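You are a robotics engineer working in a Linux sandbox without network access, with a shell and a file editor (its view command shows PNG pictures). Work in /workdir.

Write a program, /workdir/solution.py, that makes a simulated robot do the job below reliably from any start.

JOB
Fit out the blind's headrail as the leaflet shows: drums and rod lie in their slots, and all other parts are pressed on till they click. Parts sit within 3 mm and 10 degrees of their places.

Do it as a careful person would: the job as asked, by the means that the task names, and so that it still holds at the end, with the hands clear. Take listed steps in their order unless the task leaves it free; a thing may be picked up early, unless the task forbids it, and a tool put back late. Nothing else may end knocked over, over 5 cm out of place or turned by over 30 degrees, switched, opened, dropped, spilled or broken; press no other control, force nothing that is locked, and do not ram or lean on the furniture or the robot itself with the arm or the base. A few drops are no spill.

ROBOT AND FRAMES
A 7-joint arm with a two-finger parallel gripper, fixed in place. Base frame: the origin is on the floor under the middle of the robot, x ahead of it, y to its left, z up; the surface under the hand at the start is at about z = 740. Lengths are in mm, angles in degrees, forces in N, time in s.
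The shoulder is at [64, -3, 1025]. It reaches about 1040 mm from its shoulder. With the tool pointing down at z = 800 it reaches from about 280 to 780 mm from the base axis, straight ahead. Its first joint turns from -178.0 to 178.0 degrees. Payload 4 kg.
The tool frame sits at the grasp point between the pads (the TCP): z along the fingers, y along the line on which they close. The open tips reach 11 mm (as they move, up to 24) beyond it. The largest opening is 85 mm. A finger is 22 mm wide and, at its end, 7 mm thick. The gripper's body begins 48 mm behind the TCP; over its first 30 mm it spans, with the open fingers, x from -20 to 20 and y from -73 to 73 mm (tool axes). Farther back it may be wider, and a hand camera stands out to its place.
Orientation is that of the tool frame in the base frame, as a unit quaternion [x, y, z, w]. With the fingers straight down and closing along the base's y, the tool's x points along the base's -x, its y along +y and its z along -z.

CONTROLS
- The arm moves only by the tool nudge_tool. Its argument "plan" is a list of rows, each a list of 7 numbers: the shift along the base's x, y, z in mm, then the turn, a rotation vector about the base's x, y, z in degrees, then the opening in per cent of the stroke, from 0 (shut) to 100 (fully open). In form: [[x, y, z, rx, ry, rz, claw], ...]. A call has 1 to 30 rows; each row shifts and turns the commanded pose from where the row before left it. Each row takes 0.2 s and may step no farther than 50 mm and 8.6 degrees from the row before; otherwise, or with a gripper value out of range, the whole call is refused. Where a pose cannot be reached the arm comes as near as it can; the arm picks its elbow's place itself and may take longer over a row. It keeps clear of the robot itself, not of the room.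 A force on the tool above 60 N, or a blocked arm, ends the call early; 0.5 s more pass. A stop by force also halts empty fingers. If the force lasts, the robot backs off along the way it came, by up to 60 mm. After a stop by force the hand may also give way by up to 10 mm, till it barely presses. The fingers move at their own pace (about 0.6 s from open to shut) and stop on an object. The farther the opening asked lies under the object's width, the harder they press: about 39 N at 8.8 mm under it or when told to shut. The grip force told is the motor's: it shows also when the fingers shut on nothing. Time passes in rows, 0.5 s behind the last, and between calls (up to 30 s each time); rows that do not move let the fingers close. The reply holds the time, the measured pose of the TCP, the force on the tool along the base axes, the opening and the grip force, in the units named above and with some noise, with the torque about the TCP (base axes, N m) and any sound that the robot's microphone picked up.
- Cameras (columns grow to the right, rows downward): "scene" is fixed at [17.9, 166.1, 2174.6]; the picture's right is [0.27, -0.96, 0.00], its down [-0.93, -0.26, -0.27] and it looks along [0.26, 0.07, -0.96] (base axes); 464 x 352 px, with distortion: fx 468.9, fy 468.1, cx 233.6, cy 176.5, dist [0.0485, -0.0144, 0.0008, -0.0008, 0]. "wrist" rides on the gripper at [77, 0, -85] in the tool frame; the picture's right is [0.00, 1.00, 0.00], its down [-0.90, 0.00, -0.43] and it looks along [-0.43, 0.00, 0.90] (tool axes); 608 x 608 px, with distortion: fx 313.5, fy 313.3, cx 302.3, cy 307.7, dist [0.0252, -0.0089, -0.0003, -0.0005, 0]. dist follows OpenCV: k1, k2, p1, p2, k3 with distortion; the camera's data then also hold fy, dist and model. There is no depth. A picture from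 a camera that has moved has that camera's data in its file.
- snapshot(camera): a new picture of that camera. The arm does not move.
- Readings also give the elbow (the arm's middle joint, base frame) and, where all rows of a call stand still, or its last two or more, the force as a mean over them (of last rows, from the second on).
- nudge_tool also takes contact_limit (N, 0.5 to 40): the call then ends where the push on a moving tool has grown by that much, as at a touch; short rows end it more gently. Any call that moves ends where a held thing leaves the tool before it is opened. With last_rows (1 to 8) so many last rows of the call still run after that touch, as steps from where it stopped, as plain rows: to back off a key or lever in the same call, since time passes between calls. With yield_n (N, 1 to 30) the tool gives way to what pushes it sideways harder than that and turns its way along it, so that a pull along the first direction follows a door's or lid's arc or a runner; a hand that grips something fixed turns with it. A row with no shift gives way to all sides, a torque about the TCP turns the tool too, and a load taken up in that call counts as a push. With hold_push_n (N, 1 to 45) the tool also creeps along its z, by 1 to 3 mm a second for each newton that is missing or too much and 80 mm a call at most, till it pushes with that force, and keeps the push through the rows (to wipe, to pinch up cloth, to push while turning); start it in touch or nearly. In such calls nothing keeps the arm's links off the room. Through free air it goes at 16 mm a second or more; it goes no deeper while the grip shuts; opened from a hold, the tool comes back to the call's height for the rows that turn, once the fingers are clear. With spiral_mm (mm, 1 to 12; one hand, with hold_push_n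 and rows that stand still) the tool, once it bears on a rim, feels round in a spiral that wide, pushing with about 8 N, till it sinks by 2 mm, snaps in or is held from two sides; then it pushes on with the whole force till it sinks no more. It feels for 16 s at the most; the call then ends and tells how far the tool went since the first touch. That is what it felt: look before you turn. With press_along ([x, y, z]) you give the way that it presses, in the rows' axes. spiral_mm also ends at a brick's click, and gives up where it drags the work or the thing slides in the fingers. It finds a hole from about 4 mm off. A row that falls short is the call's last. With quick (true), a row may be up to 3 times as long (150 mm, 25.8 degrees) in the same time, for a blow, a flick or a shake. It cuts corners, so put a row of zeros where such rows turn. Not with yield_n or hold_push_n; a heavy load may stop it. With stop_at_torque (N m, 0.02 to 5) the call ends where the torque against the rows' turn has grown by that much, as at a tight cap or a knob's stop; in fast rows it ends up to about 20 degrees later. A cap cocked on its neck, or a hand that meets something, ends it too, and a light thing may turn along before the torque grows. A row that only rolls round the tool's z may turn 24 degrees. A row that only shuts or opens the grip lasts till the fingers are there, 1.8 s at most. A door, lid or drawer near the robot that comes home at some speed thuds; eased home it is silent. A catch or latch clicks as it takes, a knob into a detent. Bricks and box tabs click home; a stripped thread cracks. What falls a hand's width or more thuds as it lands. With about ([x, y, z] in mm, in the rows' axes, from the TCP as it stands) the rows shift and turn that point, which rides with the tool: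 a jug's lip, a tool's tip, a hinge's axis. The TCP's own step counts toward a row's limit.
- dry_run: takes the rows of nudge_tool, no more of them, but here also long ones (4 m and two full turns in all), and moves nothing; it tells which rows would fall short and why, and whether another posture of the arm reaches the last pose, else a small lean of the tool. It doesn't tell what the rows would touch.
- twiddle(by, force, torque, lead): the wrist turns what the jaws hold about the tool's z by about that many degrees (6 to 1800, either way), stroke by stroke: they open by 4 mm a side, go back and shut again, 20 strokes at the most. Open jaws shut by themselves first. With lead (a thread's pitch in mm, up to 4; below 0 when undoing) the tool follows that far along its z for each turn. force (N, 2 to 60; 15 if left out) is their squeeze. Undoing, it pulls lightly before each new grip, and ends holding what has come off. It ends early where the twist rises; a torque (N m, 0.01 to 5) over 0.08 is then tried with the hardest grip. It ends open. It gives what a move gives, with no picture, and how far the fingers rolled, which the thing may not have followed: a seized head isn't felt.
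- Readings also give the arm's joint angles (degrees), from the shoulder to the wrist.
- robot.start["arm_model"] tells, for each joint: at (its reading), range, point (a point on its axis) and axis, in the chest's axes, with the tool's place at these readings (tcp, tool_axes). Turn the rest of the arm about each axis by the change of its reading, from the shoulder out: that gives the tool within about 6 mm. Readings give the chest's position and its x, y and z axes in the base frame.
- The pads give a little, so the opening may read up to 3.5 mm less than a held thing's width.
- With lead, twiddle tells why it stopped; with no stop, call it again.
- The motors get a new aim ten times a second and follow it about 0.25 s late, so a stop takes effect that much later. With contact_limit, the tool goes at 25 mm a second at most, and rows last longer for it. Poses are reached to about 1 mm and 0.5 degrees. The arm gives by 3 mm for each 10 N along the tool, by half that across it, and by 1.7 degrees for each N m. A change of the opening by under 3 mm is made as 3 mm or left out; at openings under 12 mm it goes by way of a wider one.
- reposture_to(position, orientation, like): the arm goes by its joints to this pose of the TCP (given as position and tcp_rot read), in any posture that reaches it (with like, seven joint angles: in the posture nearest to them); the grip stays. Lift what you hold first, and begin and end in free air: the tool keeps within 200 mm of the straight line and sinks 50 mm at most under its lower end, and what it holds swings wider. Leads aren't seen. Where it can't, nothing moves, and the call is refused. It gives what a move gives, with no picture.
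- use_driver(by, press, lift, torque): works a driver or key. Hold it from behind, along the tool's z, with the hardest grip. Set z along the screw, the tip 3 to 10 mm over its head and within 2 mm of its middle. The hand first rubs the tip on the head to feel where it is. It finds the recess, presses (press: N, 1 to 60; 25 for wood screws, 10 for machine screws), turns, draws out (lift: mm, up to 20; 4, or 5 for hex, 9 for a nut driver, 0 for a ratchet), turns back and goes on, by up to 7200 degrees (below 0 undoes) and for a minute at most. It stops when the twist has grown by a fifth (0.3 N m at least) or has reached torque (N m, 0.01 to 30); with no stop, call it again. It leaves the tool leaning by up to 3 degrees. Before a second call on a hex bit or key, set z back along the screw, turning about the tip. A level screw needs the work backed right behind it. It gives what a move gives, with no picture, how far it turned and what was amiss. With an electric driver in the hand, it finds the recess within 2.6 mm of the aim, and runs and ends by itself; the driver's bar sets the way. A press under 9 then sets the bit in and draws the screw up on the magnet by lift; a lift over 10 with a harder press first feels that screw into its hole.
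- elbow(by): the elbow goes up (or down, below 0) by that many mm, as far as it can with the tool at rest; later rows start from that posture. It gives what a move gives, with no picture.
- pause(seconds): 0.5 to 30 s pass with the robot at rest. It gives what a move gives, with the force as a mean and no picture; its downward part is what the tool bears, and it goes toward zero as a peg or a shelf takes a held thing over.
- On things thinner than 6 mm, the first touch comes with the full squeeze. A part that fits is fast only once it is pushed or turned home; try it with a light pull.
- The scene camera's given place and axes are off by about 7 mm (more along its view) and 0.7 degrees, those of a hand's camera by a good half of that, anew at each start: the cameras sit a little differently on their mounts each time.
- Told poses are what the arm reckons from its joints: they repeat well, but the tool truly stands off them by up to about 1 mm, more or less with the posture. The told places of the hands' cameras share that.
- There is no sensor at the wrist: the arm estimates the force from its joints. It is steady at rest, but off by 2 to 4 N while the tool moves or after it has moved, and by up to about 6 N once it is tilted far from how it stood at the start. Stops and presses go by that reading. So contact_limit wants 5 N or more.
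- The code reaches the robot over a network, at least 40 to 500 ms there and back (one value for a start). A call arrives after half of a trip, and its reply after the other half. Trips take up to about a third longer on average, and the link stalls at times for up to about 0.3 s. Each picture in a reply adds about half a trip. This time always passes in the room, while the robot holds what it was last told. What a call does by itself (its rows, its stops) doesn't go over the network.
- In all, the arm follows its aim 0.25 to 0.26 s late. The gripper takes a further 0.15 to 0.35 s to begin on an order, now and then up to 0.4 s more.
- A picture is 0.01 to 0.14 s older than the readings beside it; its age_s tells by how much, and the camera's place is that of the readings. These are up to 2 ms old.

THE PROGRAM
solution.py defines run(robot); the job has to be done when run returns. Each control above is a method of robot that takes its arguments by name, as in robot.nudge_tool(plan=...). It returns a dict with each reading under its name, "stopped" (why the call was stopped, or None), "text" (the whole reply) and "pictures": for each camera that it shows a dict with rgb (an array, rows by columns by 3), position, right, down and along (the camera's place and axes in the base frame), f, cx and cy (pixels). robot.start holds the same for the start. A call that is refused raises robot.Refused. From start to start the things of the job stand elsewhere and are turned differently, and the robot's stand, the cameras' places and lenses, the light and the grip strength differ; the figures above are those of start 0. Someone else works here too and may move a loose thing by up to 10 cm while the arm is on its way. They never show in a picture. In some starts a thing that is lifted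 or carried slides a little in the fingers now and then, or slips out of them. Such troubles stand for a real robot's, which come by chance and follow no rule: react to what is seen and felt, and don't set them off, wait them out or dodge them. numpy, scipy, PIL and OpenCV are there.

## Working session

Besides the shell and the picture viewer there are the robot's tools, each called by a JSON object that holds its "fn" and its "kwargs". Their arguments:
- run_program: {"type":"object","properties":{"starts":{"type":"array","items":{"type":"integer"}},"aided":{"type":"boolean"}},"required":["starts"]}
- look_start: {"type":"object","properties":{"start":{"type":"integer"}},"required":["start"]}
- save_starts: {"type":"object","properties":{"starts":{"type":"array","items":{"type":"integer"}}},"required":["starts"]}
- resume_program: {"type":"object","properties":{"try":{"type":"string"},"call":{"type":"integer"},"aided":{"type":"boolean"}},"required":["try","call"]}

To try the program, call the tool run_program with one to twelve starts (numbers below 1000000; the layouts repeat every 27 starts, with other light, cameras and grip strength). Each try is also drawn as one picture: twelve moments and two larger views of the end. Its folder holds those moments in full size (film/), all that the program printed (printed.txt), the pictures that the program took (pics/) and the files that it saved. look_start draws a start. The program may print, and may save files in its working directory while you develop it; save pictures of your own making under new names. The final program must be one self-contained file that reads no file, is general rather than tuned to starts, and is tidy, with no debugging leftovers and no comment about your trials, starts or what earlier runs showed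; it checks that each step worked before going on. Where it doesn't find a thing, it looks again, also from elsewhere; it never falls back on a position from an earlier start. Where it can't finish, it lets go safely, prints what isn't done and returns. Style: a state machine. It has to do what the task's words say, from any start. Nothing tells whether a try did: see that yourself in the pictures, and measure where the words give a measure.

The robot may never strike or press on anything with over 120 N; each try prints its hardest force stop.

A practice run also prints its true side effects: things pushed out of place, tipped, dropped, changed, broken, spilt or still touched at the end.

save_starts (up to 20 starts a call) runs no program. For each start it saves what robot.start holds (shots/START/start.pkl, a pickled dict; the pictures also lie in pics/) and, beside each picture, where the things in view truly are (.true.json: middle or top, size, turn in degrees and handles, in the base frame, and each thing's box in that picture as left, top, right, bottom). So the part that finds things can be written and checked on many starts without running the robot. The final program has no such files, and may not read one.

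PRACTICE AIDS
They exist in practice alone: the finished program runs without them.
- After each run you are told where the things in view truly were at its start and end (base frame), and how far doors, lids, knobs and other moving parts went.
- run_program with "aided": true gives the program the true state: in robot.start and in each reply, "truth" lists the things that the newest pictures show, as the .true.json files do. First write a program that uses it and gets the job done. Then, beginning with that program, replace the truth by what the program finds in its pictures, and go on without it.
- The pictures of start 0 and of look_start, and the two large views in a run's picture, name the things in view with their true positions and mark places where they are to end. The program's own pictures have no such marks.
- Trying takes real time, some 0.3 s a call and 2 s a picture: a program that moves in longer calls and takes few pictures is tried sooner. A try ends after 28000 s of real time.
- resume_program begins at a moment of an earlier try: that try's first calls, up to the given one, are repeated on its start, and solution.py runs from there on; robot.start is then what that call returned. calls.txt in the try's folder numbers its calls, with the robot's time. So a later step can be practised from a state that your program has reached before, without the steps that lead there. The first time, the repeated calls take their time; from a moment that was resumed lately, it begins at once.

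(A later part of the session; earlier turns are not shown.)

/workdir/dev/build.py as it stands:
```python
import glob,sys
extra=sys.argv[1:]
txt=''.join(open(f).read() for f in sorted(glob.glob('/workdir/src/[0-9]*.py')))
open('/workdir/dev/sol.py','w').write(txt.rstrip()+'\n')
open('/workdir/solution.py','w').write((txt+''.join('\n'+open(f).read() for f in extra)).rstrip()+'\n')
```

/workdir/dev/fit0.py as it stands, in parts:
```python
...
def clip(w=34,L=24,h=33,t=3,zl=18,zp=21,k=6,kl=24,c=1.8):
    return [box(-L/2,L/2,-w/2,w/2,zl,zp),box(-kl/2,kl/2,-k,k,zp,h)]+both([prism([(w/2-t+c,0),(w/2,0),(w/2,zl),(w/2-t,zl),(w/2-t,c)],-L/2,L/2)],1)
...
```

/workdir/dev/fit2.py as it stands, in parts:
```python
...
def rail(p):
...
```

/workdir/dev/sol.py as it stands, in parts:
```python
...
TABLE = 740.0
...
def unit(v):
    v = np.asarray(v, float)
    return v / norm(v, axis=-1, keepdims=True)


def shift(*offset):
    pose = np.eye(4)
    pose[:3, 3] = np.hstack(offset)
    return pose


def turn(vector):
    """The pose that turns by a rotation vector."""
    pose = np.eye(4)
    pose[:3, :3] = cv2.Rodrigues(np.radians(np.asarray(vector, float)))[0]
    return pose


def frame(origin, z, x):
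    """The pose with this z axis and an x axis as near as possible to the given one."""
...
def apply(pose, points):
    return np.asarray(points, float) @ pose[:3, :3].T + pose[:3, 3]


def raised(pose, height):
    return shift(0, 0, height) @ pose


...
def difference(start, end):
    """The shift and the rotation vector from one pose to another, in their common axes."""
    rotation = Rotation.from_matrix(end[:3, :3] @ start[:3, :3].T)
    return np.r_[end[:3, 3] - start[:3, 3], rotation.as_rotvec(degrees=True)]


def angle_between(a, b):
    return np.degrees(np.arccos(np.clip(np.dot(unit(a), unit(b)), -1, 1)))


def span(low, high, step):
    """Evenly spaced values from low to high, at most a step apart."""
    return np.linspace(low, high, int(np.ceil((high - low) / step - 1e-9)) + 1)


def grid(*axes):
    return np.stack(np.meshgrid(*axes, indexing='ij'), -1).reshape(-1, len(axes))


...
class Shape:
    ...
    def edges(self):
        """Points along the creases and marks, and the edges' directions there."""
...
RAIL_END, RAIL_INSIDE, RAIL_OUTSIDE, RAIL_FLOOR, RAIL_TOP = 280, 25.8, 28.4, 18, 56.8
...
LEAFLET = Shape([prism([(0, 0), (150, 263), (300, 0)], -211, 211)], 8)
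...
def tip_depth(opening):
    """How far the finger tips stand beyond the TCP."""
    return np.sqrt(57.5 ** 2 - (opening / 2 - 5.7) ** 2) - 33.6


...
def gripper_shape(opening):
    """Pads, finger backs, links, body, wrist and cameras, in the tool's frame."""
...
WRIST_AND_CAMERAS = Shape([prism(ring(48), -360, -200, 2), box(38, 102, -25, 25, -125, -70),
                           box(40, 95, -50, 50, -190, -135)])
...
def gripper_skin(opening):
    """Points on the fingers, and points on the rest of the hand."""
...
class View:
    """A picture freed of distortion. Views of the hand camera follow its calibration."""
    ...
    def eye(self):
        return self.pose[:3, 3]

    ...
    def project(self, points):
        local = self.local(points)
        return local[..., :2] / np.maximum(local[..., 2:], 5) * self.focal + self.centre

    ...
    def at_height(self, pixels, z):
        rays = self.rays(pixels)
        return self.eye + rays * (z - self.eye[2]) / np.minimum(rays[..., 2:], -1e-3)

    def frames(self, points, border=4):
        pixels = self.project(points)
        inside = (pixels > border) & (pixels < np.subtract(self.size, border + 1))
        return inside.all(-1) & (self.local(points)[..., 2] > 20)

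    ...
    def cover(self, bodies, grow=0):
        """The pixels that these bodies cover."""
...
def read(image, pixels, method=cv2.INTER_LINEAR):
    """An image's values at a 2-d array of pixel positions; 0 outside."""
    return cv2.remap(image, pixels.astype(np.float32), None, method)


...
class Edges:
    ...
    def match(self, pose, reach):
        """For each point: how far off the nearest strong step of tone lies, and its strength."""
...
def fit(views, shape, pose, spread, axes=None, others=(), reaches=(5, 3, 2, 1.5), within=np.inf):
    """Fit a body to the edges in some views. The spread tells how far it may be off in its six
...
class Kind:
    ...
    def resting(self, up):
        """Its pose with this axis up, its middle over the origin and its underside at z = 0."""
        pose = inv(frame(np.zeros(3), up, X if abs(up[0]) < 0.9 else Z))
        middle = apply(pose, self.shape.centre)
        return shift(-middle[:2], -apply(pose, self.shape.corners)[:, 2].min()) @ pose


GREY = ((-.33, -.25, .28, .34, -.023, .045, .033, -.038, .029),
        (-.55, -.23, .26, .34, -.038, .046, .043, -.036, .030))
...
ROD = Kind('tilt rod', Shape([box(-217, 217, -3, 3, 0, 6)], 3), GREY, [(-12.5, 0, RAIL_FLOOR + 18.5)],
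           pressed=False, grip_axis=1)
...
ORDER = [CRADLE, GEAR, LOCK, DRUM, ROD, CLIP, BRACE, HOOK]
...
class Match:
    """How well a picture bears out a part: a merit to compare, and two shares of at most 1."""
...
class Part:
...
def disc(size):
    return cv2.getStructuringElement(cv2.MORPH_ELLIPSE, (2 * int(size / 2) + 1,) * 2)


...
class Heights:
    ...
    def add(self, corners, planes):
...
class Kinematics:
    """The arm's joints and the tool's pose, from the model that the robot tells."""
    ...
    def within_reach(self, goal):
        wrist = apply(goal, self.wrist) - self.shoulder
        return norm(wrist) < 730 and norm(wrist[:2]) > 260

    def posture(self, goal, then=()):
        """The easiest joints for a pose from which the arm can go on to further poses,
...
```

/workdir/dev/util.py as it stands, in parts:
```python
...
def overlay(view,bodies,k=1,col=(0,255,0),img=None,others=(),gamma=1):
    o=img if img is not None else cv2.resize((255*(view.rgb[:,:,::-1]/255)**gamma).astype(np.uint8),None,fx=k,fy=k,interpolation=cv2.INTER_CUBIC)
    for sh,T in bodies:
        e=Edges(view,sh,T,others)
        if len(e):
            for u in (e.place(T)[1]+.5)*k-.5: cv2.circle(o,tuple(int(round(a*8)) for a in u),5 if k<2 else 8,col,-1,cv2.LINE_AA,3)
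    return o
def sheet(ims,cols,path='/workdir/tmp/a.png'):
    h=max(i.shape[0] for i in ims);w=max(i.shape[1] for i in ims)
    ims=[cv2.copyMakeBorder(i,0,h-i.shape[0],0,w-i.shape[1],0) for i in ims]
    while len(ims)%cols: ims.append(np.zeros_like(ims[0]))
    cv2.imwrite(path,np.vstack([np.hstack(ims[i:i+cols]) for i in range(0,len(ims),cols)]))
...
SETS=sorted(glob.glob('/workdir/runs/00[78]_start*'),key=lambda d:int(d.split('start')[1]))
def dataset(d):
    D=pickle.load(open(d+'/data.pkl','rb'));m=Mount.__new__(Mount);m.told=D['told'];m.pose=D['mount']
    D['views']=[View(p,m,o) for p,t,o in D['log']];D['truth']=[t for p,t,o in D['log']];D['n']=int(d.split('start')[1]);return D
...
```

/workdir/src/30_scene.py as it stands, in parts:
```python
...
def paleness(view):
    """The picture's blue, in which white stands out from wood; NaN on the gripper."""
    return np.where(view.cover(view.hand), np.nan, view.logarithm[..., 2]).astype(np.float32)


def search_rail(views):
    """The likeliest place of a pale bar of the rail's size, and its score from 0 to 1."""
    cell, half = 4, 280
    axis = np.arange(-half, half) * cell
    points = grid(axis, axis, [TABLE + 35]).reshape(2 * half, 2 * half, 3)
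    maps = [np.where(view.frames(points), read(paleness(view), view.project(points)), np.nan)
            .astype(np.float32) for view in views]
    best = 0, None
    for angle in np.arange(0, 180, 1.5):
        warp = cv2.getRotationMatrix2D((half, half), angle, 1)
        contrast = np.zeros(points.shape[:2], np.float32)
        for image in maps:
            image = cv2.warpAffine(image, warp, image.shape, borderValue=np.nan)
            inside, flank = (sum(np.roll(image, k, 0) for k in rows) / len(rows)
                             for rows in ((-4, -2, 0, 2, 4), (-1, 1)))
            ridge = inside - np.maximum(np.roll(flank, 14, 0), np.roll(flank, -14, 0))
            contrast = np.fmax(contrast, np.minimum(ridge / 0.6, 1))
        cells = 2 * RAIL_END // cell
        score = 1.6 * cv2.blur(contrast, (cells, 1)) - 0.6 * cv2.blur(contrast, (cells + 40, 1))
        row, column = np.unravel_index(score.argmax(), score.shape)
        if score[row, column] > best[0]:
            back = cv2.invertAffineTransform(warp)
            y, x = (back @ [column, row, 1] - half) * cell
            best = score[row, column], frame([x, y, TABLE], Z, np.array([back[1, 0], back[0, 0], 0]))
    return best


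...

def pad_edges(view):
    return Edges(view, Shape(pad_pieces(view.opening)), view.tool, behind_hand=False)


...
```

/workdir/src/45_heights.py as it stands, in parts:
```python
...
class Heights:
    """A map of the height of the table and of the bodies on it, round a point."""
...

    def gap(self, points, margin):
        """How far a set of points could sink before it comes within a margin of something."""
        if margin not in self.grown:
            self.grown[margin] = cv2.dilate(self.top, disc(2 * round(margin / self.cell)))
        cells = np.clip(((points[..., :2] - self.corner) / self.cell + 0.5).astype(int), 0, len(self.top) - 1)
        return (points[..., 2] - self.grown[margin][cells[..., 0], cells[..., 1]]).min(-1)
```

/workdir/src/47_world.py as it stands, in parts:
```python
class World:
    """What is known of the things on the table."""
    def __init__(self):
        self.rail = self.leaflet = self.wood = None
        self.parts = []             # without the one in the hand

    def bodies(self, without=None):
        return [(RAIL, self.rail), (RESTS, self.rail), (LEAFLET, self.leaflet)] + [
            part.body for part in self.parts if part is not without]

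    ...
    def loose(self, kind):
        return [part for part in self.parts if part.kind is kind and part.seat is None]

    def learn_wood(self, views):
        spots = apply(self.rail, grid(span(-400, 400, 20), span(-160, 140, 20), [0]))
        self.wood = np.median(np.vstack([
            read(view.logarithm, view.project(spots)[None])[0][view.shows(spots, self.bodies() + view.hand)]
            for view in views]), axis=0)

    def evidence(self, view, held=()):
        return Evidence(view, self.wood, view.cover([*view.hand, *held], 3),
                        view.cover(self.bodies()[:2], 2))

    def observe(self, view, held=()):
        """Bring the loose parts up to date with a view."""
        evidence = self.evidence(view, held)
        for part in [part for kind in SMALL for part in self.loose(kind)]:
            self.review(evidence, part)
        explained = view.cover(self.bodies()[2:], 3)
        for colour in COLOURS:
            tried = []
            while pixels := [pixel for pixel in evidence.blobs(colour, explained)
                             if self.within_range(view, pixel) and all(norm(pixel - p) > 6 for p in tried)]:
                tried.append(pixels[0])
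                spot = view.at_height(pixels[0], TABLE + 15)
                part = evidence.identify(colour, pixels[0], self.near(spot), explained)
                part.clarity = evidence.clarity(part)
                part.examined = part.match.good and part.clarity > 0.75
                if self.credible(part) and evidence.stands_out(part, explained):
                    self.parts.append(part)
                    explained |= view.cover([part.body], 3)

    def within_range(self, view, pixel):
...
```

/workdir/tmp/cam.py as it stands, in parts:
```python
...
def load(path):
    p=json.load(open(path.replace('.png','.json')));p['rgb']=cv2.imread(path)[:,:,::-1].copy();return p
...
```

View /workdir/tmp/a.png

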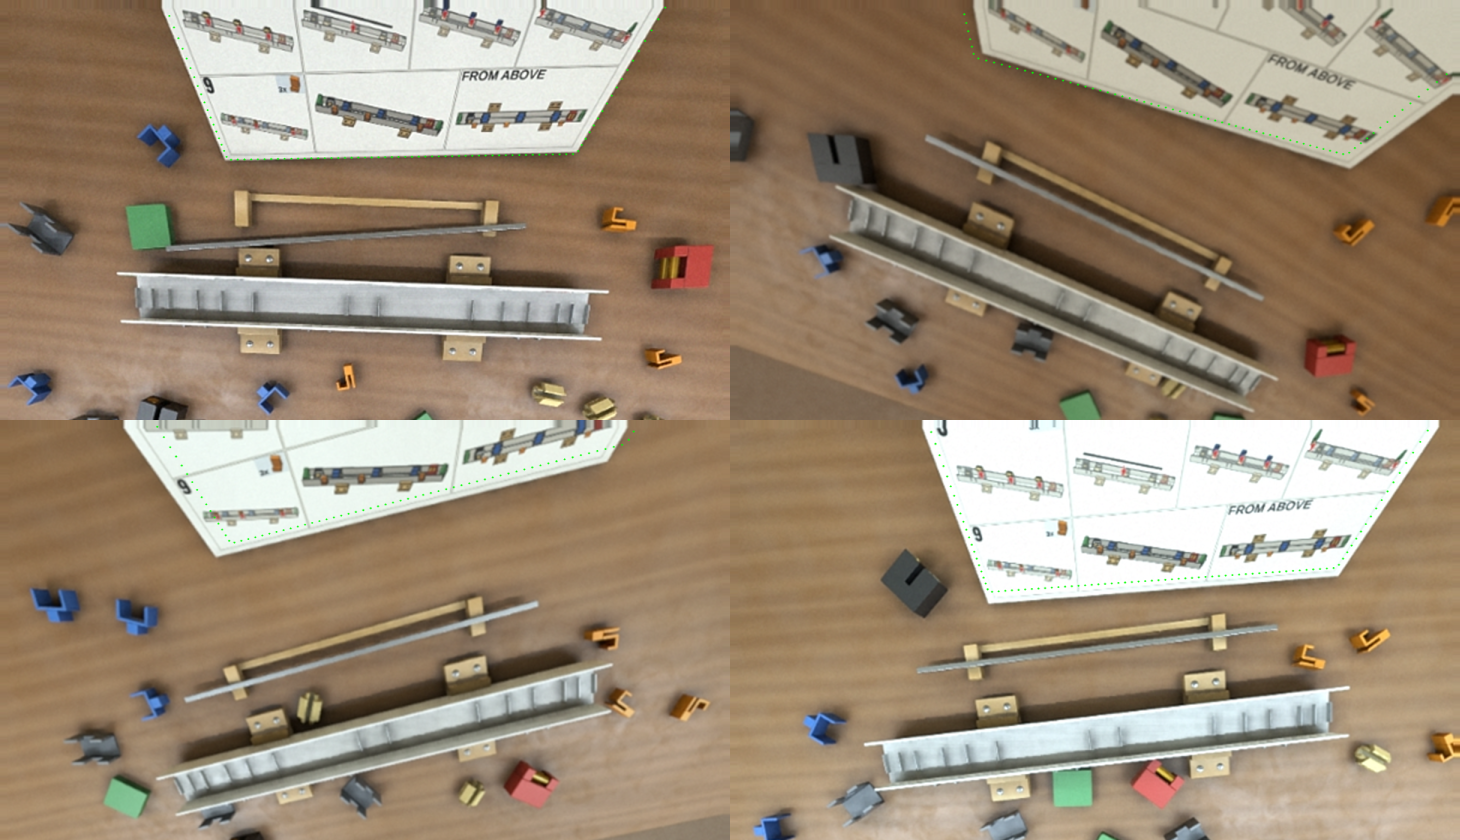

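```bash
cd /workdir; python3 - <<'E'
s=open('src/30_scene.py').read()
i=s.index("def search_rail(");j=s.index("def pad_edges(")
s=s[:i]+'''def search_bar(images, centre, cell, length, core, flank):
    """The likeliest level bar round a centre, and its score. The images are pairs of a view and
    values that are greater by 1 on the bar than beside it. Core and flank count cells across it."""
    half = 280
    axis = np.arange(-half, half) * cell
    points = (grid(axis, axis, [0]) + centre).reshape(2 * half, 2 * half, 3)
    maps = [np.where(view.frames(points), read(image, view.project(points)), np.nan).astype(np.float32)
            for view, image in images]
    best = 0, None
    for angle in np.arange(0, 180, 0.4 * cell):
        warp = cv2.getRotationMatrix2D((half, half), angle, 1)
        contrast = np.zeros(points.shape[:2], np.float32)
        for image in maps:
            image = cv2.warpAffine(image, warp, image.shape, borderValue=np.nan)
            inside, outside = (sum(np.roll(image, k, 0) for k in rows) / len(rows) for rows in (core, (-1, 1)))
            ridge = inside - np.maximum(np.roll(outside, flank, 0), np.roll(outside, -flank, 0))
            contrast = np.fmax(contrast, np.minimum(ridge, 1))
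        cells = length // cell
        score = 1.6 * cv2.blur(contrast, (cells, 1)) - 0.6 * cv2.blur(contrast, (cells + 40, 1))
        row, column = np.unravel_index(score.argmax(), score.shape)
        if score[row, column] > best[0]:
            back = cv2.invertAffineTransform(warp)
            y, x = (back @ [column, row, 1] - half) * cell
            best = score[row, column], frame(centre + [x, y, 0], Z, np.array([back[1, 0], back[0, 0], 0]))
    return best


def search_rail(views):
    """The likeliest pose of the rail, with its front to the robot, or None."""
    score, bar = search_bar([(view, paleness(view) / 0.6) for view in views], Z * (TABLE + 35),
                            4, 2 * RAIL_END, (-4, -2, 0, 2, 4), 14)
    if score < 0.5:
        return None
    return raised(bar, -35) @ turn(Z * 180 * (bar[:3, 3] @ bar[:3, 1] < 0))


def search_leaflet(views, rail):
    """The likeliest pose of the leaflet's pale board behind the rail."""
    foot, top = LEAFLET.pieces[0][1, :2]
    up, width = unit(top - foot), foot[0]
    rim = [(X * x, -up) for x in span(15 - width, width - 15, 25)]
    rim += [(X * x + top - foot, up) for x in span(15 - width, width - 15, 50)]
    rim += [(X * side * width + up * h, X * side) for side in (-1, 1) for h in span(15, 285, 25)]
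    points, outward = map(np.array, zip(*rim))
    images = [paleness(view) for view in views]
    best = rail @ shift(0, 285, 0)
    for across, along, yaws, step in ((450, 165, span(-45, 45, 3), 10), (25, 25, span(-5, 5, 0.5), 2.5)):
        places = grid(span(-across, across, step), span(-along, along, step), [0]) @ best[:3, :3].T
        poses, scores = [best @ turn(Z * yaw) for yaw in yaws], []
        for pose in poses:
            contrast = np.zeros((len(places), len(points)), np.float32)
            inner, outer = (apply(pose, points + side * outward) + places[:, None] for side in (-step, step))
            for view, image in zip(views, images):
                rise = read(image, view.project(inner)) - read(image, view.project(outer))
                rise = np.where(view.frames(inner) & view.frames(outer), np.nan_to_num(rise), 0)
                contrast += np.clip(rise / 0.6, -0.5, 1)
            scores.append(np.minimum(contrast, 2).mean(1))
        yaw, place = np.unravel_index(np.argmax(scores), np.shape(scores))
        best = shift(places[place]) @ poses[yaw]
    return best


'''+s[j:]
open('src/30_scene.py','w').write(s)
s=open('src/47_world.py').read()
s=s.rstrip()+'''

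    def locate_rod(self, views):
        """Find the rod anew. The first view has to show it, and the others tell its height."""
        self.parts = [part for part in self.parts if part.kind is not ROD]
        images = [(view, np.where(view.cover(self.bodies()[2:]), np.float32(0),
                                  self.evidence(view).odds[GREY])) for view in views]
        score, bar = search_bar(images[:1], apply(self.rail, [0, 60, 19]), 2, 434, (0,), 5)
        if score < 0.4:
            return None

        def greyness(poses, line):
            points = np.array([apply(pose, line) for pose in poses])
            return sum(read(image, view.project(points)).mean(1) for view, image in images)

        ends = views[0].project(apply(bar, [-217 * X, 217 * X]))
        left, right = ([views[0].at_height(end, TABLE + h) for h in span(3, 63, 2)] for end in ends)
        poses = [frame((a + b) / 2, np.cross(b - a, bar[:3, 1]), b - a) for a in left for b in right]
        line = grid(span(-200, 200, 8), [0], [0])
        bar = poses[np.argmax(2 * greyness(poses, line) - greyness(poses, line + 8 * Y) - greyness(poses, line - 8 * Y))]
        poses, tips = [bar @ shift(x, 0, 0) for x in span(-30, 30, 0.5)], grid([-1, 1], [0], [0])
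        inner, outer = (np.vstack([tips * (217 + side * x) for x in span(1, 15, 1)]) for side in (-1, 1))
        bar = poses[np.argmax(greyness(poses, inner) - greyness(poses, outer))] @ shift(0, 0, -3)
        pose, support = fit(views, ROD.shape, bar, (2, 3, 3, 0.01, 1, 1), bar, self.bodies(), (3, 2, 2, 1.5))
        self.parts.append(Part(ROD, pose, Match(0, support.mean(), score)))
        return self.parts[-1]


'''
open('src/47_world.py','w').write(s)
E
cat > dev/t13.py <<'E'
from util import *
ims=[]
for d in SETS:
    D=dataset(d);w=World();w.rail=D['rail'];V=D['views'][:9];sc=View(D['start']['pictures']['scene'])
    t=time.time();w.leaflet=search_leaflet([sc,V[0]],w.rail);t1=time.time();L=search_leaflet([sc]+V,w.rail);t2=time.time();w.learn_wood(V)
    r=w.locate_rod(V);t3=time.time()
    tr=[x for t in D['truth'] for x in t if 'rod' in x['name']][0]
    print(D['n'],np.round([t1-t,t2-t1,t3-t2],1),difference(L,w.leaflet).round(1),r.match.edges.round(2),r.match.colour.round(2),r.middle-tr['centre'],difference(shift(0,107,16),inv(w.rail)@r.pose).round(1))
    if D['n'] in (19,5,23,7): ims.append(cv2.resize(overlay(V[0],[(LEAFLET,w.leaflet),r.body],2)[:560],None,fx=.5,fy=.5,interpolation=cv2.INTER_AREA))
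sheet(ims,2)
E
python3 dev/build.py; python3 dev/t13.py
```

```text
0 [1.8 8.1 1. ] [-15.2  -9.1   0.    0.    0.    0. ] 0.64 0.94 [-0.53  0.83  7.8 ] [ 0.3  0.4  8.3  0.   2.4 -0.1]
1 [1.8 7.9 0.9] [ 1.9 -1.6  0.  -0.  -0.   1. ] 0.68 0.92 [ 0.62 -0.71  3.59] [-0.   0.1  3.  -0.   0.9 -0. ]
2 [1.8 8.2 1.1] [ 4.9 -9.2  0.   0.  -0.   0. ] 0.71 0.96 [1.13 0.42 6.53] [  -0.2    0.7    7.     2.8   -0.1 -179.7]
5 [1.8 8.6 1.1] [-0.2  2.6  0.   0.   0.  -0.5] 0.73 0.95 [0.05 1.09 0.64] [  -0.1   -0.3    0.4   -0.1   -0.1 -180. ]
7 [1.9 8.5 1. ] [14.9  2.4  0.   0.   0.  -0.5] 0.8 0.95 [0.9  0.77 0.61] [  -0.2    0.    -0.    -0.2   -0.1 -179.9]
10 [1.7 7.7 0.9] [1.5 2.  0.  0.  0.  0. ] 0.71 0.95 [0.03 0.35 3.62] [-0.1  0.2  3.3 -0.   0.9 -0.1]
13 [1.7 8.7 1.2] [-1.8  1.8  0.   0.   0.   0. ] 0.78 0.9 [-0.73  0.82 -0.57] [-0.1 -0.  -0.1 -0.   0.1 -0. ]
16 [1.9 8.7 1. ] [-7.7 -7.2  0.   0.  -0.  -0. ] 0.75 0.95 [-0.26 -0.03  0.59] [ -0.2  -0.2   0.4   0.    0.1 180. ]
19 [1.9 8.3 1.1] [-5.2 -2.  -0.   0.   0.   0. ] 0.82 1.02 [0.67 0.4  0.45] [-25.2 -26.   -0.5  -0.   -0.3   5.5]
20 [1.8 9.7 1.4] [-12.2  -4.8   0.    0.   -0.    0.5] 0.8 0.96 [-1.28  0.77 -0.3 ] [ 0.2 -0.1 -0.3 -0.   0.1  0. ]
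23 [2.  9.7 1.3] [14.5 -2.2  0.  -0.  -0.   0.5] 0.73 0.94 [-0.51  0.6   3.03] [   0.1    0.2    3.1    1.5   -0.  -179.9]
25 [ 2.5 11.1  1.5] [-2.2  5.1 -0.   0.   0.   0. ] 0.65 0.9 [1.15 1.01 9.14] [ -0.9   0.9   9.1   1.8   0.1 179.8]
```

View /workdir/tmp/a.png

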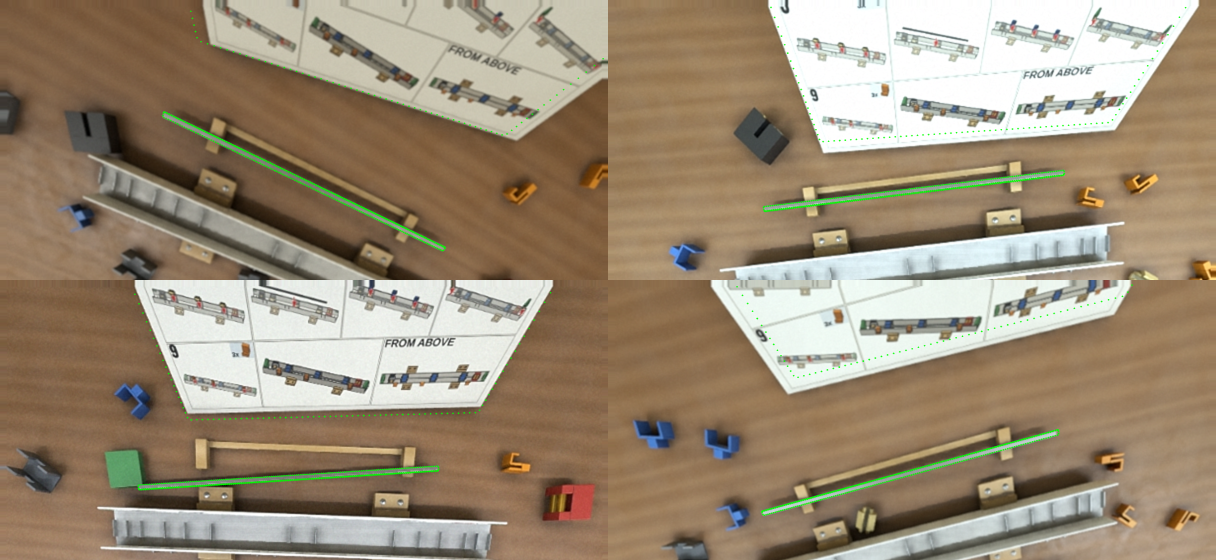

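```bash
cd /workdir; python3 - <<'E'
s=open('src/30_scene.py').read()
i=s.index("def search_leaflet(");j=s.index("def pad_edges(")
s=s[:i]+'''def search_leaflet(views, guess, across, along, angle, step):
    """The likeliest pose of the leaflet's pale board within these bounds of a guess."""
    foot, top = LEAFLET.pieces[0][1, :2]
    up, width = unit(top - foot), foot[0]
    rim = [(X * x, -up) for x in span(15 - width, width - 15, 25)]
    rim += [(X * x + top - foot, up) for x in span(15 - width, width - 15, 50)]
    rim += [(X * side * width + up * h, X * side) for side in (-1, 1) for h in span(15, 285, 25)]
    points, outward = map(np.array, zip(*rim))
    images = [paleness(view) for view in views]
    places = grid(span(-across, across, step), span(-along, along, step), [0]) @ guess[:3, :3].T
    poses, scores = [guess @ turn(Z * yaw) for yaw in span(-angle, angle, 0.3 * step)], []
    for pose in poses:
        contrast = np.zeros((len(places), len(points)), np.float32)
        inner, outer = (apply(pose, points + side * outward) + places[:, None] for side in (-step, step))
        for view, image in zip(views, images):
            rise = read(image, view.project(inner)) - read(image, view.project(outer))
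            rise = np.where(view.frames(inner) & view.frames(outer), np.nan_to_num(rise), 0)
            contrast += np.clip(rise / 0.5, -0.5, 1)
        scores.append(np.minimum(contrast, 1.5).mean(1))
    yaw, place = np.unravel_index(np.argmax(scores), np.shape(scores))
    return shift(places[place]) @ poses[yaw]


'''+s[j:]
open('src/30_scene.py','w').write(s)
s=open('src/47_world.py').read()
s=s.replace('''        line = grid(span(-200, 200, 8), [0], [0])
        bar = poses[np.argmax(2 * greyness(poses, line) - greyness(poses, line + 8 * Y) - greyness(poses, line - 8 * Y))]
''','''        inner, outer = (grid(span(-200, 200, 10), across, [0]) for across in ((-3, -2, 2, 3), (-5.5, -4.5, 4.5, 5.5)))
        bar = poses[np.argmax(greyness(poses, inner) - greyness(poses, outer))]
''')
open('src/47_world.py','w').write(s)
s=open('dev/t13.py').read()
s=s.replace("w.leaflet=search_leaflet([sc,V[0]],w.rail);t1=time.time();L=search_leaflet([sc]+V,w.rail)","L=search_leaflet([sc,V[0]],w.rail@shift(0,285,0),450,165,45,10);t1=time.time();w.leaflet=search_leaflet(V[:1],L,30,30,5,2)")
open('dev/t13.py','w').write(s)
E
python3 dev/build.py; python3 dev/t13.py
```

```text
0 [1.9 0.2 1.3] [ 8.1 -3.7 -0.  -0.   0.  -0.3] 0.75 0.94 [-0.91  0.73  2.91] [ 0.1  0.1  3.4 -0.   1.1 -0. ]
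1 [1.9 0.2 1.1] [ 1.8 -4.1 -0.  -0.  -0.   1.5] 0.75 0.92 [ 0.44 -0.83  0.95] [-0.  -0.2  0.4 -0.   0.   0. ]
2 [1.8 0.2 1.5] [ 2.1 12.5  0.   0.   0.  -0.9] 0.65 0.96 [ 1.54 -0.45  9.9 ] [   0.7    1.1   10.4    3.2   -0.1 -179.7]
5 [2.  0.2 1.3] [-2.2 -8.7 -0.   0.   0.  -2.6] 0.63 0.95 [1.04 2.04 8.94] [ -1.1   0.7   8.7   1.9   0.1 179.9]
7 [1.8 0.2 1.2] [-12.    0.6  -0.   -0.   -0.    0.9] 0.8 0.95 [0.9  0.76 0.61] [  -0.2    0.    -0.    -0.2   -0.1 -179.9]
10 [1.8 0.2 1.1] [ 1.5  8.8  0.   0.   0.  -0.3] 0.71 0.95 [0.03 0.35 3.62] [-0.1  0.2  3.3 -0.   0.9 -0.1]
13 [1.9 0.2 1.1] [ 0.   0.   0.   0.  -0.   1.5] 0.72 0.9 [-0.71  1.18  2.38] [-0.3  0.2  2.9 -0.   1.  -0.1]
16 [1.8 0.2 1.2] [ 1.  17.2 -0.  -0.   0.   0.3] 0.75 0.95 [-0.26 -0.03  0.58] [ -0.2  -0.2   0.4   0.    0.1 180. ]
19 [1.8 0.2 1.2] [-1.5  1.3 -0.  -0.  -0.   0.3] 0.82 1.02 [0.68 0.4  0.45] [-25.2 -26.   -0.5  -0.   -0.3   5.5]
20 [2.  0.2 1.4] [11.2 -1.8 -0.  -0.   0.  -1.5] 0.71 0.96 [-1.1   0.83  2.57] [ 0.2  0.1  2.6 -0.   1.  -0. ]
23 [1.9 0.2 1.3] [-9.  20.5  0.   0.   0.  -0.3] 0.73 0.94 [-0.24 -1.2   5.06] [   1.9    0.4    5.1   -0.2   -0.  -180. ]
25 [1.8 0.2 1.1] [-2.5 -9.9  0.  -0.   0.   1.5] 0.75 0.9 [0.56 0.21 3.93] [ -0.1   0.3   3.9   1.6   0.1 179.9]
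```

View /workdir/tmp/a.png

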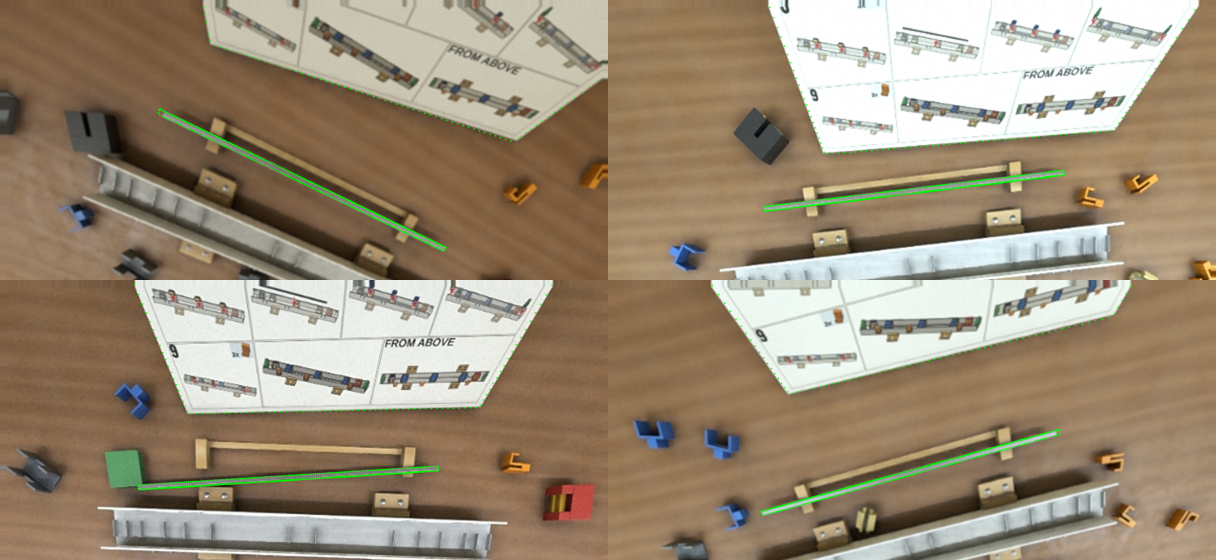

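```bash
cd /workdir; cat > src/60_planner.py <<'E'


# ------------------------------------------------------------------------------------ planning

@dataclass(eq=False)
class Grip:
    tool: np.ndarray            # the tool's pose in the part's frame
    width: float
    cost: float


@dataclass(eq=False)
class Plan:
    """How to take a part, and the pose to bring it to: its seat, or a place on the table."""
    part: Part
    grip: Grip
    slack: float                # how much wider than the part the fingers open to take it
    target: np.ndarray
    seat: tuple = None
    cost: float = 0.0


@functools.lru_cache(maxsize=None)
def section(kind, axis):
    """Lines through a part along one of its axes, a mm apart, and where they enter and leave."""
    low, high = kind.shape.corners.min(0), kind.shape.corners.max(0)
    lines = grid(*[[0] if k == axis else span(low[k] + 0.4, high[k] - 0.4, 1) for k in range(3)])
    first, last = np.full(len(lines), np.inf), np.full(len(lines), -np.inf)
    for planes in kind.shape.planes:
        rate = np.where(abs(planes[:, axis]) < 1e-9, 1e-9, planes[:, axis])
        reach = -(lines @ planes[:, :3].T + planes[:, 3]) / rate
        enter, leave = reach[:, rate < 0].max(1), reach[:, rate > 0].min(1)
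        hit = enter < leave
        first[hit], last[hit] = np.minimum(first, enter)[hit], np.maximum(last, leave)[hit]
    return lines[first < last], first[first < last], last[first < last]


def grip_axes(axis, angle):
    closing, along = np.eye(3)[axis], np.eye(3)[axis - 1]
    return turn(closing * angle) @ frame(np.zeros(3), along, np.cross(closing, along))


@functools.lru_cache(maxsize=None)
def grips(kind, axis, angle, reverse):
    """The sound grips that close along an axis and point at an angle round it, firmest first."""
    if reverse:
        return [Grip(g.tool @ turn(Z * 180), g.width, g.cost) for g in grips(kind, axis, angle, False)]
    axes = grip_axes(axis, angle)
    lines, first, last = section(kind, axis)
    flat = apply(inv(axes), lines)[:, ::2]
    weight = apply(inv(axes), kind.weight_centre)[::2]
    top, bottom = flat[:, 1].min(), flat[:, 1].max()
    found = []
    for x in weight[0] + np.arange(-60, 61, 2):
        for tip in np.arange(top + 4, min(top + 36, bottom + 5), 1.5):
            aside, behind = abs(flat[:, 0] - x), tip - flat[:, 1]
            swept = (aside < 12.5) & (behind > -1.5)
            if swept.sum() < 25:
                continue
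            low, high = first[swept].min(), last[swept].max()
            touch = flat[(aside < 10.5) & (behind > 0.5) & (first < low + 0.2) & (last > high - 0.2)]
            if len(touch) < 25 or norm(touch.std(0)) < 3:
                continue
            middle = touch.mean(0)
            cost = (max(14 - np.sqrt(len(touch)), 0) / 2 + max(8 - norm(touch.std(0)), 0)
                    + 0.25 * abs(middle[0] - x) + 0.1 * norm(middle - weight))
            found.append(Grip(axes @ shift(x, (low + high) / 2, tip - tip_depth(high - low)), high - low, cost))
    return sorted(found, key=lambda grip: grip.cost)


def turns_left(up):
    """How often a part that rests with this axis up has to be turned over to stand upright."""
    return int((angle_between(up, Z) + 80) // 90)


class Site:
    """The room for the hand round a part in some pose."""

    def __init__(self, world, part, pose, cell=1.0):
        self.pose, middle = pose, apply(pose, part.kind.shape.centre)
        self.others = world.heights(middle, 800, cell, without=part)
        self.own = Heights([(part.kind.shape, pose)], middle, 2 * part.kind.shape.radius + 20, 1.0)

    def admits(self, grip, slack, margin):
        """Whether the hand can come down to a grip and shut, keeping a margin from other things."""
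        tool = self.pose @ grip.tool
        fingers, rest = (apply(tool, points) for points in gripper_skin(round(grip.width + slack)))
        return (self.others.gap(fingers, margin) > 2
                and self.others.gap(apply(tool, gripper_skin(round(grip.width))[0]), margin) > 2
                and self.others.gap(rest, margin + 4) > 5
                and self.own.gap(fingers, 1) > 1 and self.own.gap(rest, 2) > 2)


def above_table(tool, width):
    """Whether the hand keeps off the bare table, as a quick first test."""
    pieces = gripper_shape(round(width)).corners @ tool[2, :3]
    return tool[2, 3] + min(pieces.min() - 2.5, (WRIST_AND_CAMERAS.corners @ tool[2, :3]).min() - 8) > TABLE


class Planner:
    """Chooses grips, and places to turn parts over."""

    ROOMS = ((16, 4), (8, 2))   # slack of the fingers and margin round them: ample, then tight
    RELEASE = 6                 # slack of the fingers when they let go in the rail

    def __init__(self, world, kinematics):
        self.world, self.kinematics = world, kinematics

    def strain(self, tool):
        return self.kinematics.posture(raised(tool, 80), [tool])[1]

    def ways(self, part, axis, leans):
        """For each lean from the upright, to either side: the grips that close along an axis."""
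        level = min(range(0, 360, 5), key=lambda angle: (part.pose @ grip_axes(axis, angle))[2, 2])
        for lean in leans if abs(part.up[axis]) < 0.6 else ():
            yield [grips(part.kind, axis, (level + side) % 360, reverse)
                   for side in sorted({lean, -lean}) for reverse in (False, True)]

    def plans(self, part, seat):
        """Ways to get a part into its seat, or else nearer to that, best first."""
        site = Site(self.world, part, part.pose)
        if part.up[2] > 0.8 and seat is not None:
            yield from self.fittings(part, site, seat)
        for left in range(turns_left(part.up) + 1):
            for slack, margin in self.ROOMS:
                for up in part.kind.ups:
                    if turns_left(up) == left:
                        yield from self.turnings(part, site, up, slack, margin)

    def fittings(self, part, site, seat):
        seats = [Site(self.world, part, self.world.rail @ shift(seat) @ symmetry, 0.5)
                 for symmetry in part.kind.symmetries]
        for slack, margin in self.ROOMS:
            for ways in self.ways(part, part.kind.grip_axis, (0, 10, 20, 30)):
                plans = []
                for way, target in itertools.product(ways, seats):
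                    grip = next((g for g in way if g.tool[2, 2] < -0.8 and above_table(part.pose @ g.tool, g.width)
                                 and target.admits(g, self.RELEASE, 1.5) and site.admits(g, slack, margin)), None)
                    strains = [self.strain(place.pose @ grip.tool) for place in (site, target)] if grip else [9]
                    if max(strains) < 1.3:
                        plans.append(Plan(part, grip, slack, target.pose, seat, grip.cost + 2 * sum(strains)))
                yield from sorted(plans, key=lambda plan: plan.cost)

    def turnings(self, part, site, up, slack, margin):
        """Ways to take a part and set it down on a free place with this axis up."""
        rest, options = raised(part.kind.resting(up), TABLE), []
        leans = (0, 15, 30, 45, 60) if angle_between(up, part.up) < 50 else (20, 25, 30, 60, 65)
        for axis in np.flatnonzero(abs(up) < 0.05):
            for way in itertools.chain(*self.ways(part, axis, leans)):
                grip = next((g for g in way if above_table(rest @ g.tool, g.width)
                             and above_table(part.pose @ g.tool, g.width) and site.admits(g, slack, margin)), None)
                if grip:
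                    tool = part.pose @ grip.tool
                    options.append((grip.cost + 2 * self.strain(tool) + angle_between(tool[:3, 2], -Z) / 15, grip))
        for cost, grip in sorted(options, key=lambda option: option[0])[:3]:
            target = self.free_place(part, grip, rest) if self.strain(part.pose @ grip.tool) < 1.3 else None
            if target is not None:
                yield Plan(part, grip, slack, target)

    def free_place(self, part, grip, rest):
        """A pose on the table with room all round, in which the hand can leave a part, or None."""
        if part.kind is ROD:
            return self.world.rail @ shift(0, 107, 16) @ turn(Z * 180 * (part.pose[:3, 0] @ self.world.rail[:3, 0] < 0))
        heights = self.world.heights(self.world.rail[:3, 3], 1800, 3, without=part)
        spots = self.world.ground()
        free = heights.elbow_room(spots)
        cost = (0.04 * norm(spots - part.middle, axis=1) - np.minimum(free, 80)
                + 0.15 * np.maximum(abs(norm(spots[:, :2], axis=1) - 550) - 100, 0))
        hand, tried = np.vstack(gripper_skin(round(grip.width + 16))), []
        heading = (part.pose @ grip.tool)[:3, 1]
        for spot in spots[[k for k in np.argsort(cost) if free[k] > 45]]:
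            if len(tried) < 60 and all(norm(spot - other) > 35 for other in tried):
                tried.append(spot)
                poses = [shift(spot[:2], 0) @ turn(Z * yaw) @ rest for yaw in range(0, 360, 20)]
                for pose in sorted(poses, key=lambda pose: -(pose @ grip.tool)[:3, 1] @ heading):
                    tool = pose @ grip.tool
                    if (self.kinematics.within_reach(tool) and heights.gap(apply(tool, hand), 12, bare=False) > 12
                            and self.strain(tool) < 0.6):
                        return pose
        return None
E
python3 - <<'E'
s=open('/workdir/src/45_heights.py').read()
i=s.index("    def gap(")
s=s[:i]+'''    def at(self, values, points):
        cells = np.clip(((points[:, :2] - self.corner) / self.cell + 0.5).astype(int), 0, len(self.top) - 1)
        return values[cells[:, 0], cells[:, 1]]

    def gap(self, points, margin):
        """How far some points could sink before they come within a margin of something."""
        if margin not in self.grown:
            self.grown[margin] = cv2.dilate(self.top, disc(2 * round(margin / self.cell)))
        return (points[:, 2] - self.at(self.grown[margin], points)).min()

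    def elbow_room(self, points):
        """How far each point lies from the nearest thing that stands on the table."""
        bare = (self.top <= TABLE).astype(np.uint8)
        return self.at(cv2.distanceTransform(bare, cv2.DIST_L2, 5), points) * self.cell
'''
open('/workdir/src/45_heights.py','w').write(s)
s=open('/workdir/src/60_planner.py').read()
s=s.replace("heights.gap(apply(tool, hand), 12, bare=False) > 12","heights.gap(apply(tool, hand), 12) > 12").replace("1800, 3, without=part)","1800, 3, without=part, floor=TABLE - 20)")
open('/workdir/src/60_planner.py','w').write(s)
s=open('/workdir/src/47_world.py').read()
s=s.replace('''        self.parts = []             # without the one in the hand
''','''        self.parts = []             # without the one in the hand
        self.footings = []          # places where parts were seen to lie on the table
''')
s=s.replace('''    def learn_wood(''','''    def ground(self):
        """Places that are surely on the table, as they lie well between things that stood on it."""
        holders = apply(self.rail, grid((-RAIL_END, RAIL_END), (-65, 130), [0]))
        sides = ConvexHull(np.vstack([holders, *self.footings])[:, :2]).equations
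        spots = apply(self.rail, grid(span(-500, 500, 15), span(-300, 300, 15), [0]))
        return spots[(spots[:, :2] @ sides[:, :2].T + sides[:, 2]).max(1) < -20]

    def learn_wood(''')
s=s.replace('''                    explained |= view.cover([part.body], 3)
''','''                    self.footings += [part.middle] * bool(part.match.edges > 0.6)
                    explained |= view.cover([part.body], 3)
''')
open('/workdir/src/47_world.py','w').write(s)
E
cat > dev/t14.py <<'E'
from util import *
import os
for d in SETS[int(sys.argv[1])::int(sys.argv[2])]:
    D=dataset(d);f=f'/workdir/tmp/world{D["n"]}.pkl'
    w=World();w.rail=D['rail'];V=D['views'][1:9]
    if os.path.exists(f):
        w.leaflet,w.footings,P=pickle.load(open(f,'rb'));w.parts=[Part(next(k for k in ORDER if k.name==n),p) for n,p in P]
    else:
        w.leaflet=search_leaflet(D['views'][:1],D['leaflet'],30,30,5,2);w.learn_wood(V)
        r=w.locate_rod(D['views'][:9])
        if D['n']!=19: r.pose=w.rail@shift(0,107,16)
        for v in V: w.observe(v)
        pickle.dump((w.leaflet,w.footings,[(p.kind.name,p.pose) for p in w.parts]),open(f,'wb'))
    K=Kinematics(D['start']);pl=Planner(w,K);t0=time.time();out=[]
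    for kind in ORDER:
        for seat in kind.seats:
            if not w.loose(kind): out.append('NONE');continue
            part=w.loose(kind)[0];txt=kind.name[-5:]+':'
            for step in range(4):
                t=time.time();plan=next(pl.plans(part,seat),None)
                if plan is None: txt+=' NOPLAN '+str(apply(inv(w.rail),part.middle).round());break
                a,b=part.pose@plan.grip.tool,plan.target@plan.grip.tool
                lean=lambda T: int(round(angle_between(T[:3,2],-Z)*np.sign(T[2,0]+1e-3)))
                txt+=f' [{lean(a)}>{lean(b)} c{plan.grip.cost:.0f}'+(' tight' if plan.slack<10 else '')+(f' t{time.time()-t:.0f}' if time.time()-t>4 else '')
                if plan.seat and len(sys.argv)>3: txt+=' tip'+str(apply(plan.grip.tool,[0,0,tip_depth(plan.grip.width)]).round(1))
                txt+=']'
                part.pose=plan.target
                if plan.seat: break
            part.seat=seat;part.pose=w.rail@shift(seat);out.append(txt)
    print(D['n'],round(time.time()-t0),' '.join(out),flush=True)
E
python3 dev/build.py; export OMP_NUM_THREADS=1 OPENBLAS_NUM_THREADS=1; (python3 dev/t14.py 0 12 v > tmp/o1.txt 2>&1 & python3 dev/t14.py 1 12 > tmp/o2.txt 2>&1; wait); cat tmp/o1.txt tmp/o2.txt
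```

```text
0 23 radle: [0>0 c2 tip[ 0.  12.   9.1]] radle: [0>0 c1 tip[ 0.  -0.   9.1]] radle: [0>0 c1 tip[ 0.  -0.   9.1]]  gear: [-30>60 c1] [0>0 c0 tip[ 0.  -0.   9.9]]  lock: [15>15 c0] [-25>65 c3] [0>0 c0 tip[ 0.  -0.   9.7]]  drum: [0>0 c1] [0>0 c1] [0>0 c1] [0>0 c1]  drum: [0>0 c1] [0>0 c1] [0>0 c1] [0>0 c1]  drum: [-15>-15 c1] [0>0 c1] [0>0 c1] [0>0 c1] t rod: [0>0 c5 tip[-20.    0.   -1.4]]  clip: [-30>60 c10 tight] [0>0 c5 tip[ 0.   0.  20.6]]  clip: [-20>70 c2] [0>0 c5 tip[ 0.   0.  20.6]]  clip: [-20>70 c2] [0>0 c5 tip[ 0.   0.  20.6]] brace: [-20>70 c10] [0>0 c1 tip[ 0.  -0.  13.1]] brace: [-20>70 c2] [0>0 c1 tip[ 0.  -0.  14.6]]  hook: [-20>70 c4] [0>0 c4 tip[ 2.   0.  19.2]]  hook: [-20>70 c4] [0>0 c2 tip[-0.   0.  17.7]]  hook: [-20>70 c4] [0>0 c4 tip[-2.   0.  19.2]]
1 25 radle: [0>0 c1] radle: [0>0 c1] NONE  gear: [-20>70 c0] [0>0 c0]  lock: [30>30 c2] [-20>70 c1] [0>0 c0]  drum: [0>0 c1] [0>0 c1] [0>0 c1] [0>0 c1]  drum: [-30>-30 c1] [0>0 c1] [0>0 c1] [0>0 c1]  drum: NOPLAN [244.  47.  13.] t rod: [0>0 c5]  clip: [0>0 c1] [-20>70 c2] [0>0 c5]  clip: [-25>65 c5] [0>0 c5]  clip: [-20>70 c2] [0>0 c5] brace: [-20>70 c11] [0>0 c1] brace: [-20>70 c3] [0>0 c1]  hook: [15>15 c4] [-20>70 c4] [0>0 c4]  hook: NOPLAN [168.  62.   9.]  hook: [-20>70 c8] [0>0 c4]
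```

```bash
cd /workdir; python3 - <<'E'
s=open('/workdir/src/60_planner.py').read()
i=s.index("class Site:");j=s.index("    def free_place(")
s=s[:i]+'''@dataclass(frozen=True)
class Room:
    """How much room a grip is to have, and what it costs to make do with that."""
    slack: float                # how much wider than the part the fingers open
    margin: float               # from the fingers' sides to other things
    under: float                # from their tips down to other things
    cost: float = 0.0


ROOMS = Room(16, 4, 2.5), Room(9, 2, 2, 2.0), Room(6, 1, 1.5, 6.0)
IN_RAIL = Room(6, 1, 3.2)


class Site:
    """The room for the hand round a part in some pose."""

    def __init__(self, world, part, pose):
        self.pose, middle = pose, apply(pose, part.kind.shape.centre)
        self.others = world.heights(middle, 700, 0.5, without=part)
        self.own = Heights([(part.kind.shape, pose)], middle, 2 * part.kind.shape.radius + 20, 0.5)

    def admits(self, grip, room):
        """Whether the hand can come down to a grip and shut."""
        tool = self.pose @ grip.tool
        if not above_table(tool, grip.width):
            return False
        fingers, rest = gripper_skin(round(grip.width + room.slack))
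        return (self.others.gap(apply(tool, fingers), room.margin) > room.under
                and self.others.gap(apply(tool, gripper_skin(round(grip.width))[0]), room.margin) > room.under
                and self.others.gap(apply(tool, rest), room.margin + 4) > 5
                and self.own.gap(apply(tool, np.vstack([fingers, rest])), 1) > 1)


def above_table(tool, width):
    """Whether the hand keeps off the bare table."""
    fingers, rest = (shape.corners @ tool[2, :3] for shape in (gripper_shape(round(width)), WRIST_AND_CAMERAS))
    return tool[2, 3] + min(fingers.min() - 2, rest.min() - 8) > TABLE


class Planner:
    """Chooses grips, and places to turn parts over."""

    FITTING = {0: 0, 10: 1, 20: 2, 30: 3}                           # the cost of each lean of the hand
    SHIFTING = {0: 0, 15: 1, 30: 2, 45: 3, 60: 4}
    TURNING = {25: 0, 30: 0.5, 20: 1.5, 60: 1.5, 65: 1.5, 70: 3}
    HANDLING = 10                                                   # the cost of setting a part down once more

    def __init__(self, world, kinematics):
        self.world, self.kinematics = world, kinematics

    def strain(self, tool):
        return self.kinematics.posture(raised(tool, 80), [tool])[1]

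    def options(self, part, axis, leans, aim, cost):
        """Grips along an axis for an aim, each with its cost, its room, and a key to its sort."""
        level = min(range(0, 360, 5), key=lambda angle: (part.pose @ grip_axes(axis, angle))[2, 2])
        for lean, side, reverse in itertools.product(leans, (1, -1), (False, True)):
            if abs(part.up[axis]) < 0.6 and (lean or side > 0):
                way = axis, (level + side * lean) % 360, reverse
                for grip, room in itertools.product(grips(part.kind, *way), ROOMS):
                    yield cost + leans[lean] + grip.cost + room.cost, grip, room, aim, (id(aim), way)

    def plans(self, part, seat):
        """Ways to get a part into its seat, or else nearer to that, best first."""
        kind, site, options = part.kind, Site(self.world, part, part.pose), []
        for symmetry in kind.symmetries if part.up[2] > 0.8 else ():
            aim = Site(self.world, part, self.world.rail @ shift(seat) @ symmetry)
            options += self.options(part, kind.grip_axis, self.FITTING, aim, 0)
        for up in kind.ups:
            aim, angle = raised(kind.resting(up), TABLE), angle_between(up, part.up)
            if turns_left(up) < turns_left(part.up) or (angle < 50 and turns_left(up) == turns_left(part.up)):
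                for axis in np.flatnonzero(abs(up) < 0.05):
                    options += self.options(part, axis, self.SHIFTING if angle < 50 else self.TURNING, aim,
                                            self.HANDLING * (1 + turns_left(up)))
        settled, awkward = set(), []
        for cost, grip, room, aim, sort in sorted(options, key=lambda option: option[0]):
            while awkward and awkward[0].cost < cost:
                yield awkward.pop(0)
            fitting = isinstance(aim, Site)
            if sort in settled or not (grip.tool[2, 2] < -0.8 and aim.admits(grip, IN_RAIL) if fitting
                                       else above_table(aim @ grip.tool, grip.width)) or not site.admits(grip, room):
                continue
            settled.add(sort)
            strain = max(self.strain(place.pose @ grip.tool) for place in [site] + [aim] * fitting)
            target = None if strain > 1.3 else aim.pose if fitting else self.free_place(part, grip, aim)
            if target is not None:
                awkward.append(Plan(part, grip, room, target, seat if fitting else None, cost + 3 * strain))
                awkward.sort(key=lambda plan: plan.cost)
        yield from awkward

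'''+s[j:]
s=s.replace("    slack: float                # how much wider than the part the fingers open to take it\n","    room: 'Room'\n")
open('/workdir/src/60_planner.py','w').write(s)
s=open('dev/t14.py').read()
s=s.replace("(' tight' if plan.slack<10 else '')","'!'*ROOMS.index(plan.room)").replace("c{plan.grip.cost:.0f}","{plan.grip.cost:.0f}").replace("kind.name[-5:]+':'","kind.name.split()[1][:2]")
open('dev/t14.py','w').write(s)
E
python3 dev/build.py; export OMP_NUM_THREADS=1 OPENBLAS_NUM_THREADS=1; (python3 dev/t14.py 0 12 v > tmp/o1.txt 2>&1 & python3 dev/t14.py 1 12 > tmp/o2.txt 2>&1; wait); cat tmp/o1.txt tmp/o2.txt
```

```text
0 30 cr [0>0 3 tip[ 0.  12.  10.6]] cr [0>0 2 tip[ 0.   0.  10.6]] cr [0>0 2 tip[ 0.   0.  10.6]] ge [-30>60 1] [0>0 1 tip[ 0.  -0.  11.4]] lo [15>15 0] [-25>65 3] [0>0 0 tip[ 0.  -0.  11.2]] dr [0>0 1] [0>0 3 tip[ 0.  -0.   4.6]] dr [0>0 3 tip[ 0.  -0.   4.6]] dr [-15>-15 1] [0>0 3 tip[ 0.  -0.   4.6]] ro [0>0 5 tip[-20.    0.   -1.4]] cl [0>0 1] [-20>70 3] [0>0 6 tip[ 0.   0.  22.1]] cl [-25>65 2] [0>0 6 tip[ 0.   0.  22.1]] cl [-25>65 2] [0>0 6 tip[ 0.   0.  22.1]] br [-20>70 10] [0>0 1 tip[ 0.  -0.  13.1]] br [-25>65 2] [0>0 1 tip[ 0.  -0.  14.6]] ho [-25>65 4] [0>0 3 tip[ 2.   0.  17.7]] ho [-25>65 4] [0>0 2 tip[-0.   0.  17.7]] ho [-25>65 4] [0>0 3 tip[ 0.  -6.6  2.7]]
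1 33 cr [0>0 2] cr [0>0 2] NONE ge [-25>65 1] [0>0 1] lo [30>30 2] [-25>65 2] [0>0 0] dr [0>0 3] dr [-20>-20 4] dr NOPLAN [244.  47.  13.] ro [0>0 5] cl [0>0 1] [-25>65 2] [0>0 6] cl [-25>65 5] [0>0 6] cl [-25>65 3] [0>0 6] br [0>0 1] [-20>70 2] [0>0 1] br [-20>70 3] [0>0 1] ho [15>15 4] [-25>65 5] [0>0 3] ho NOPLAN [168.  62.   9.] ho [-20>70 8] [0>0 3]
```

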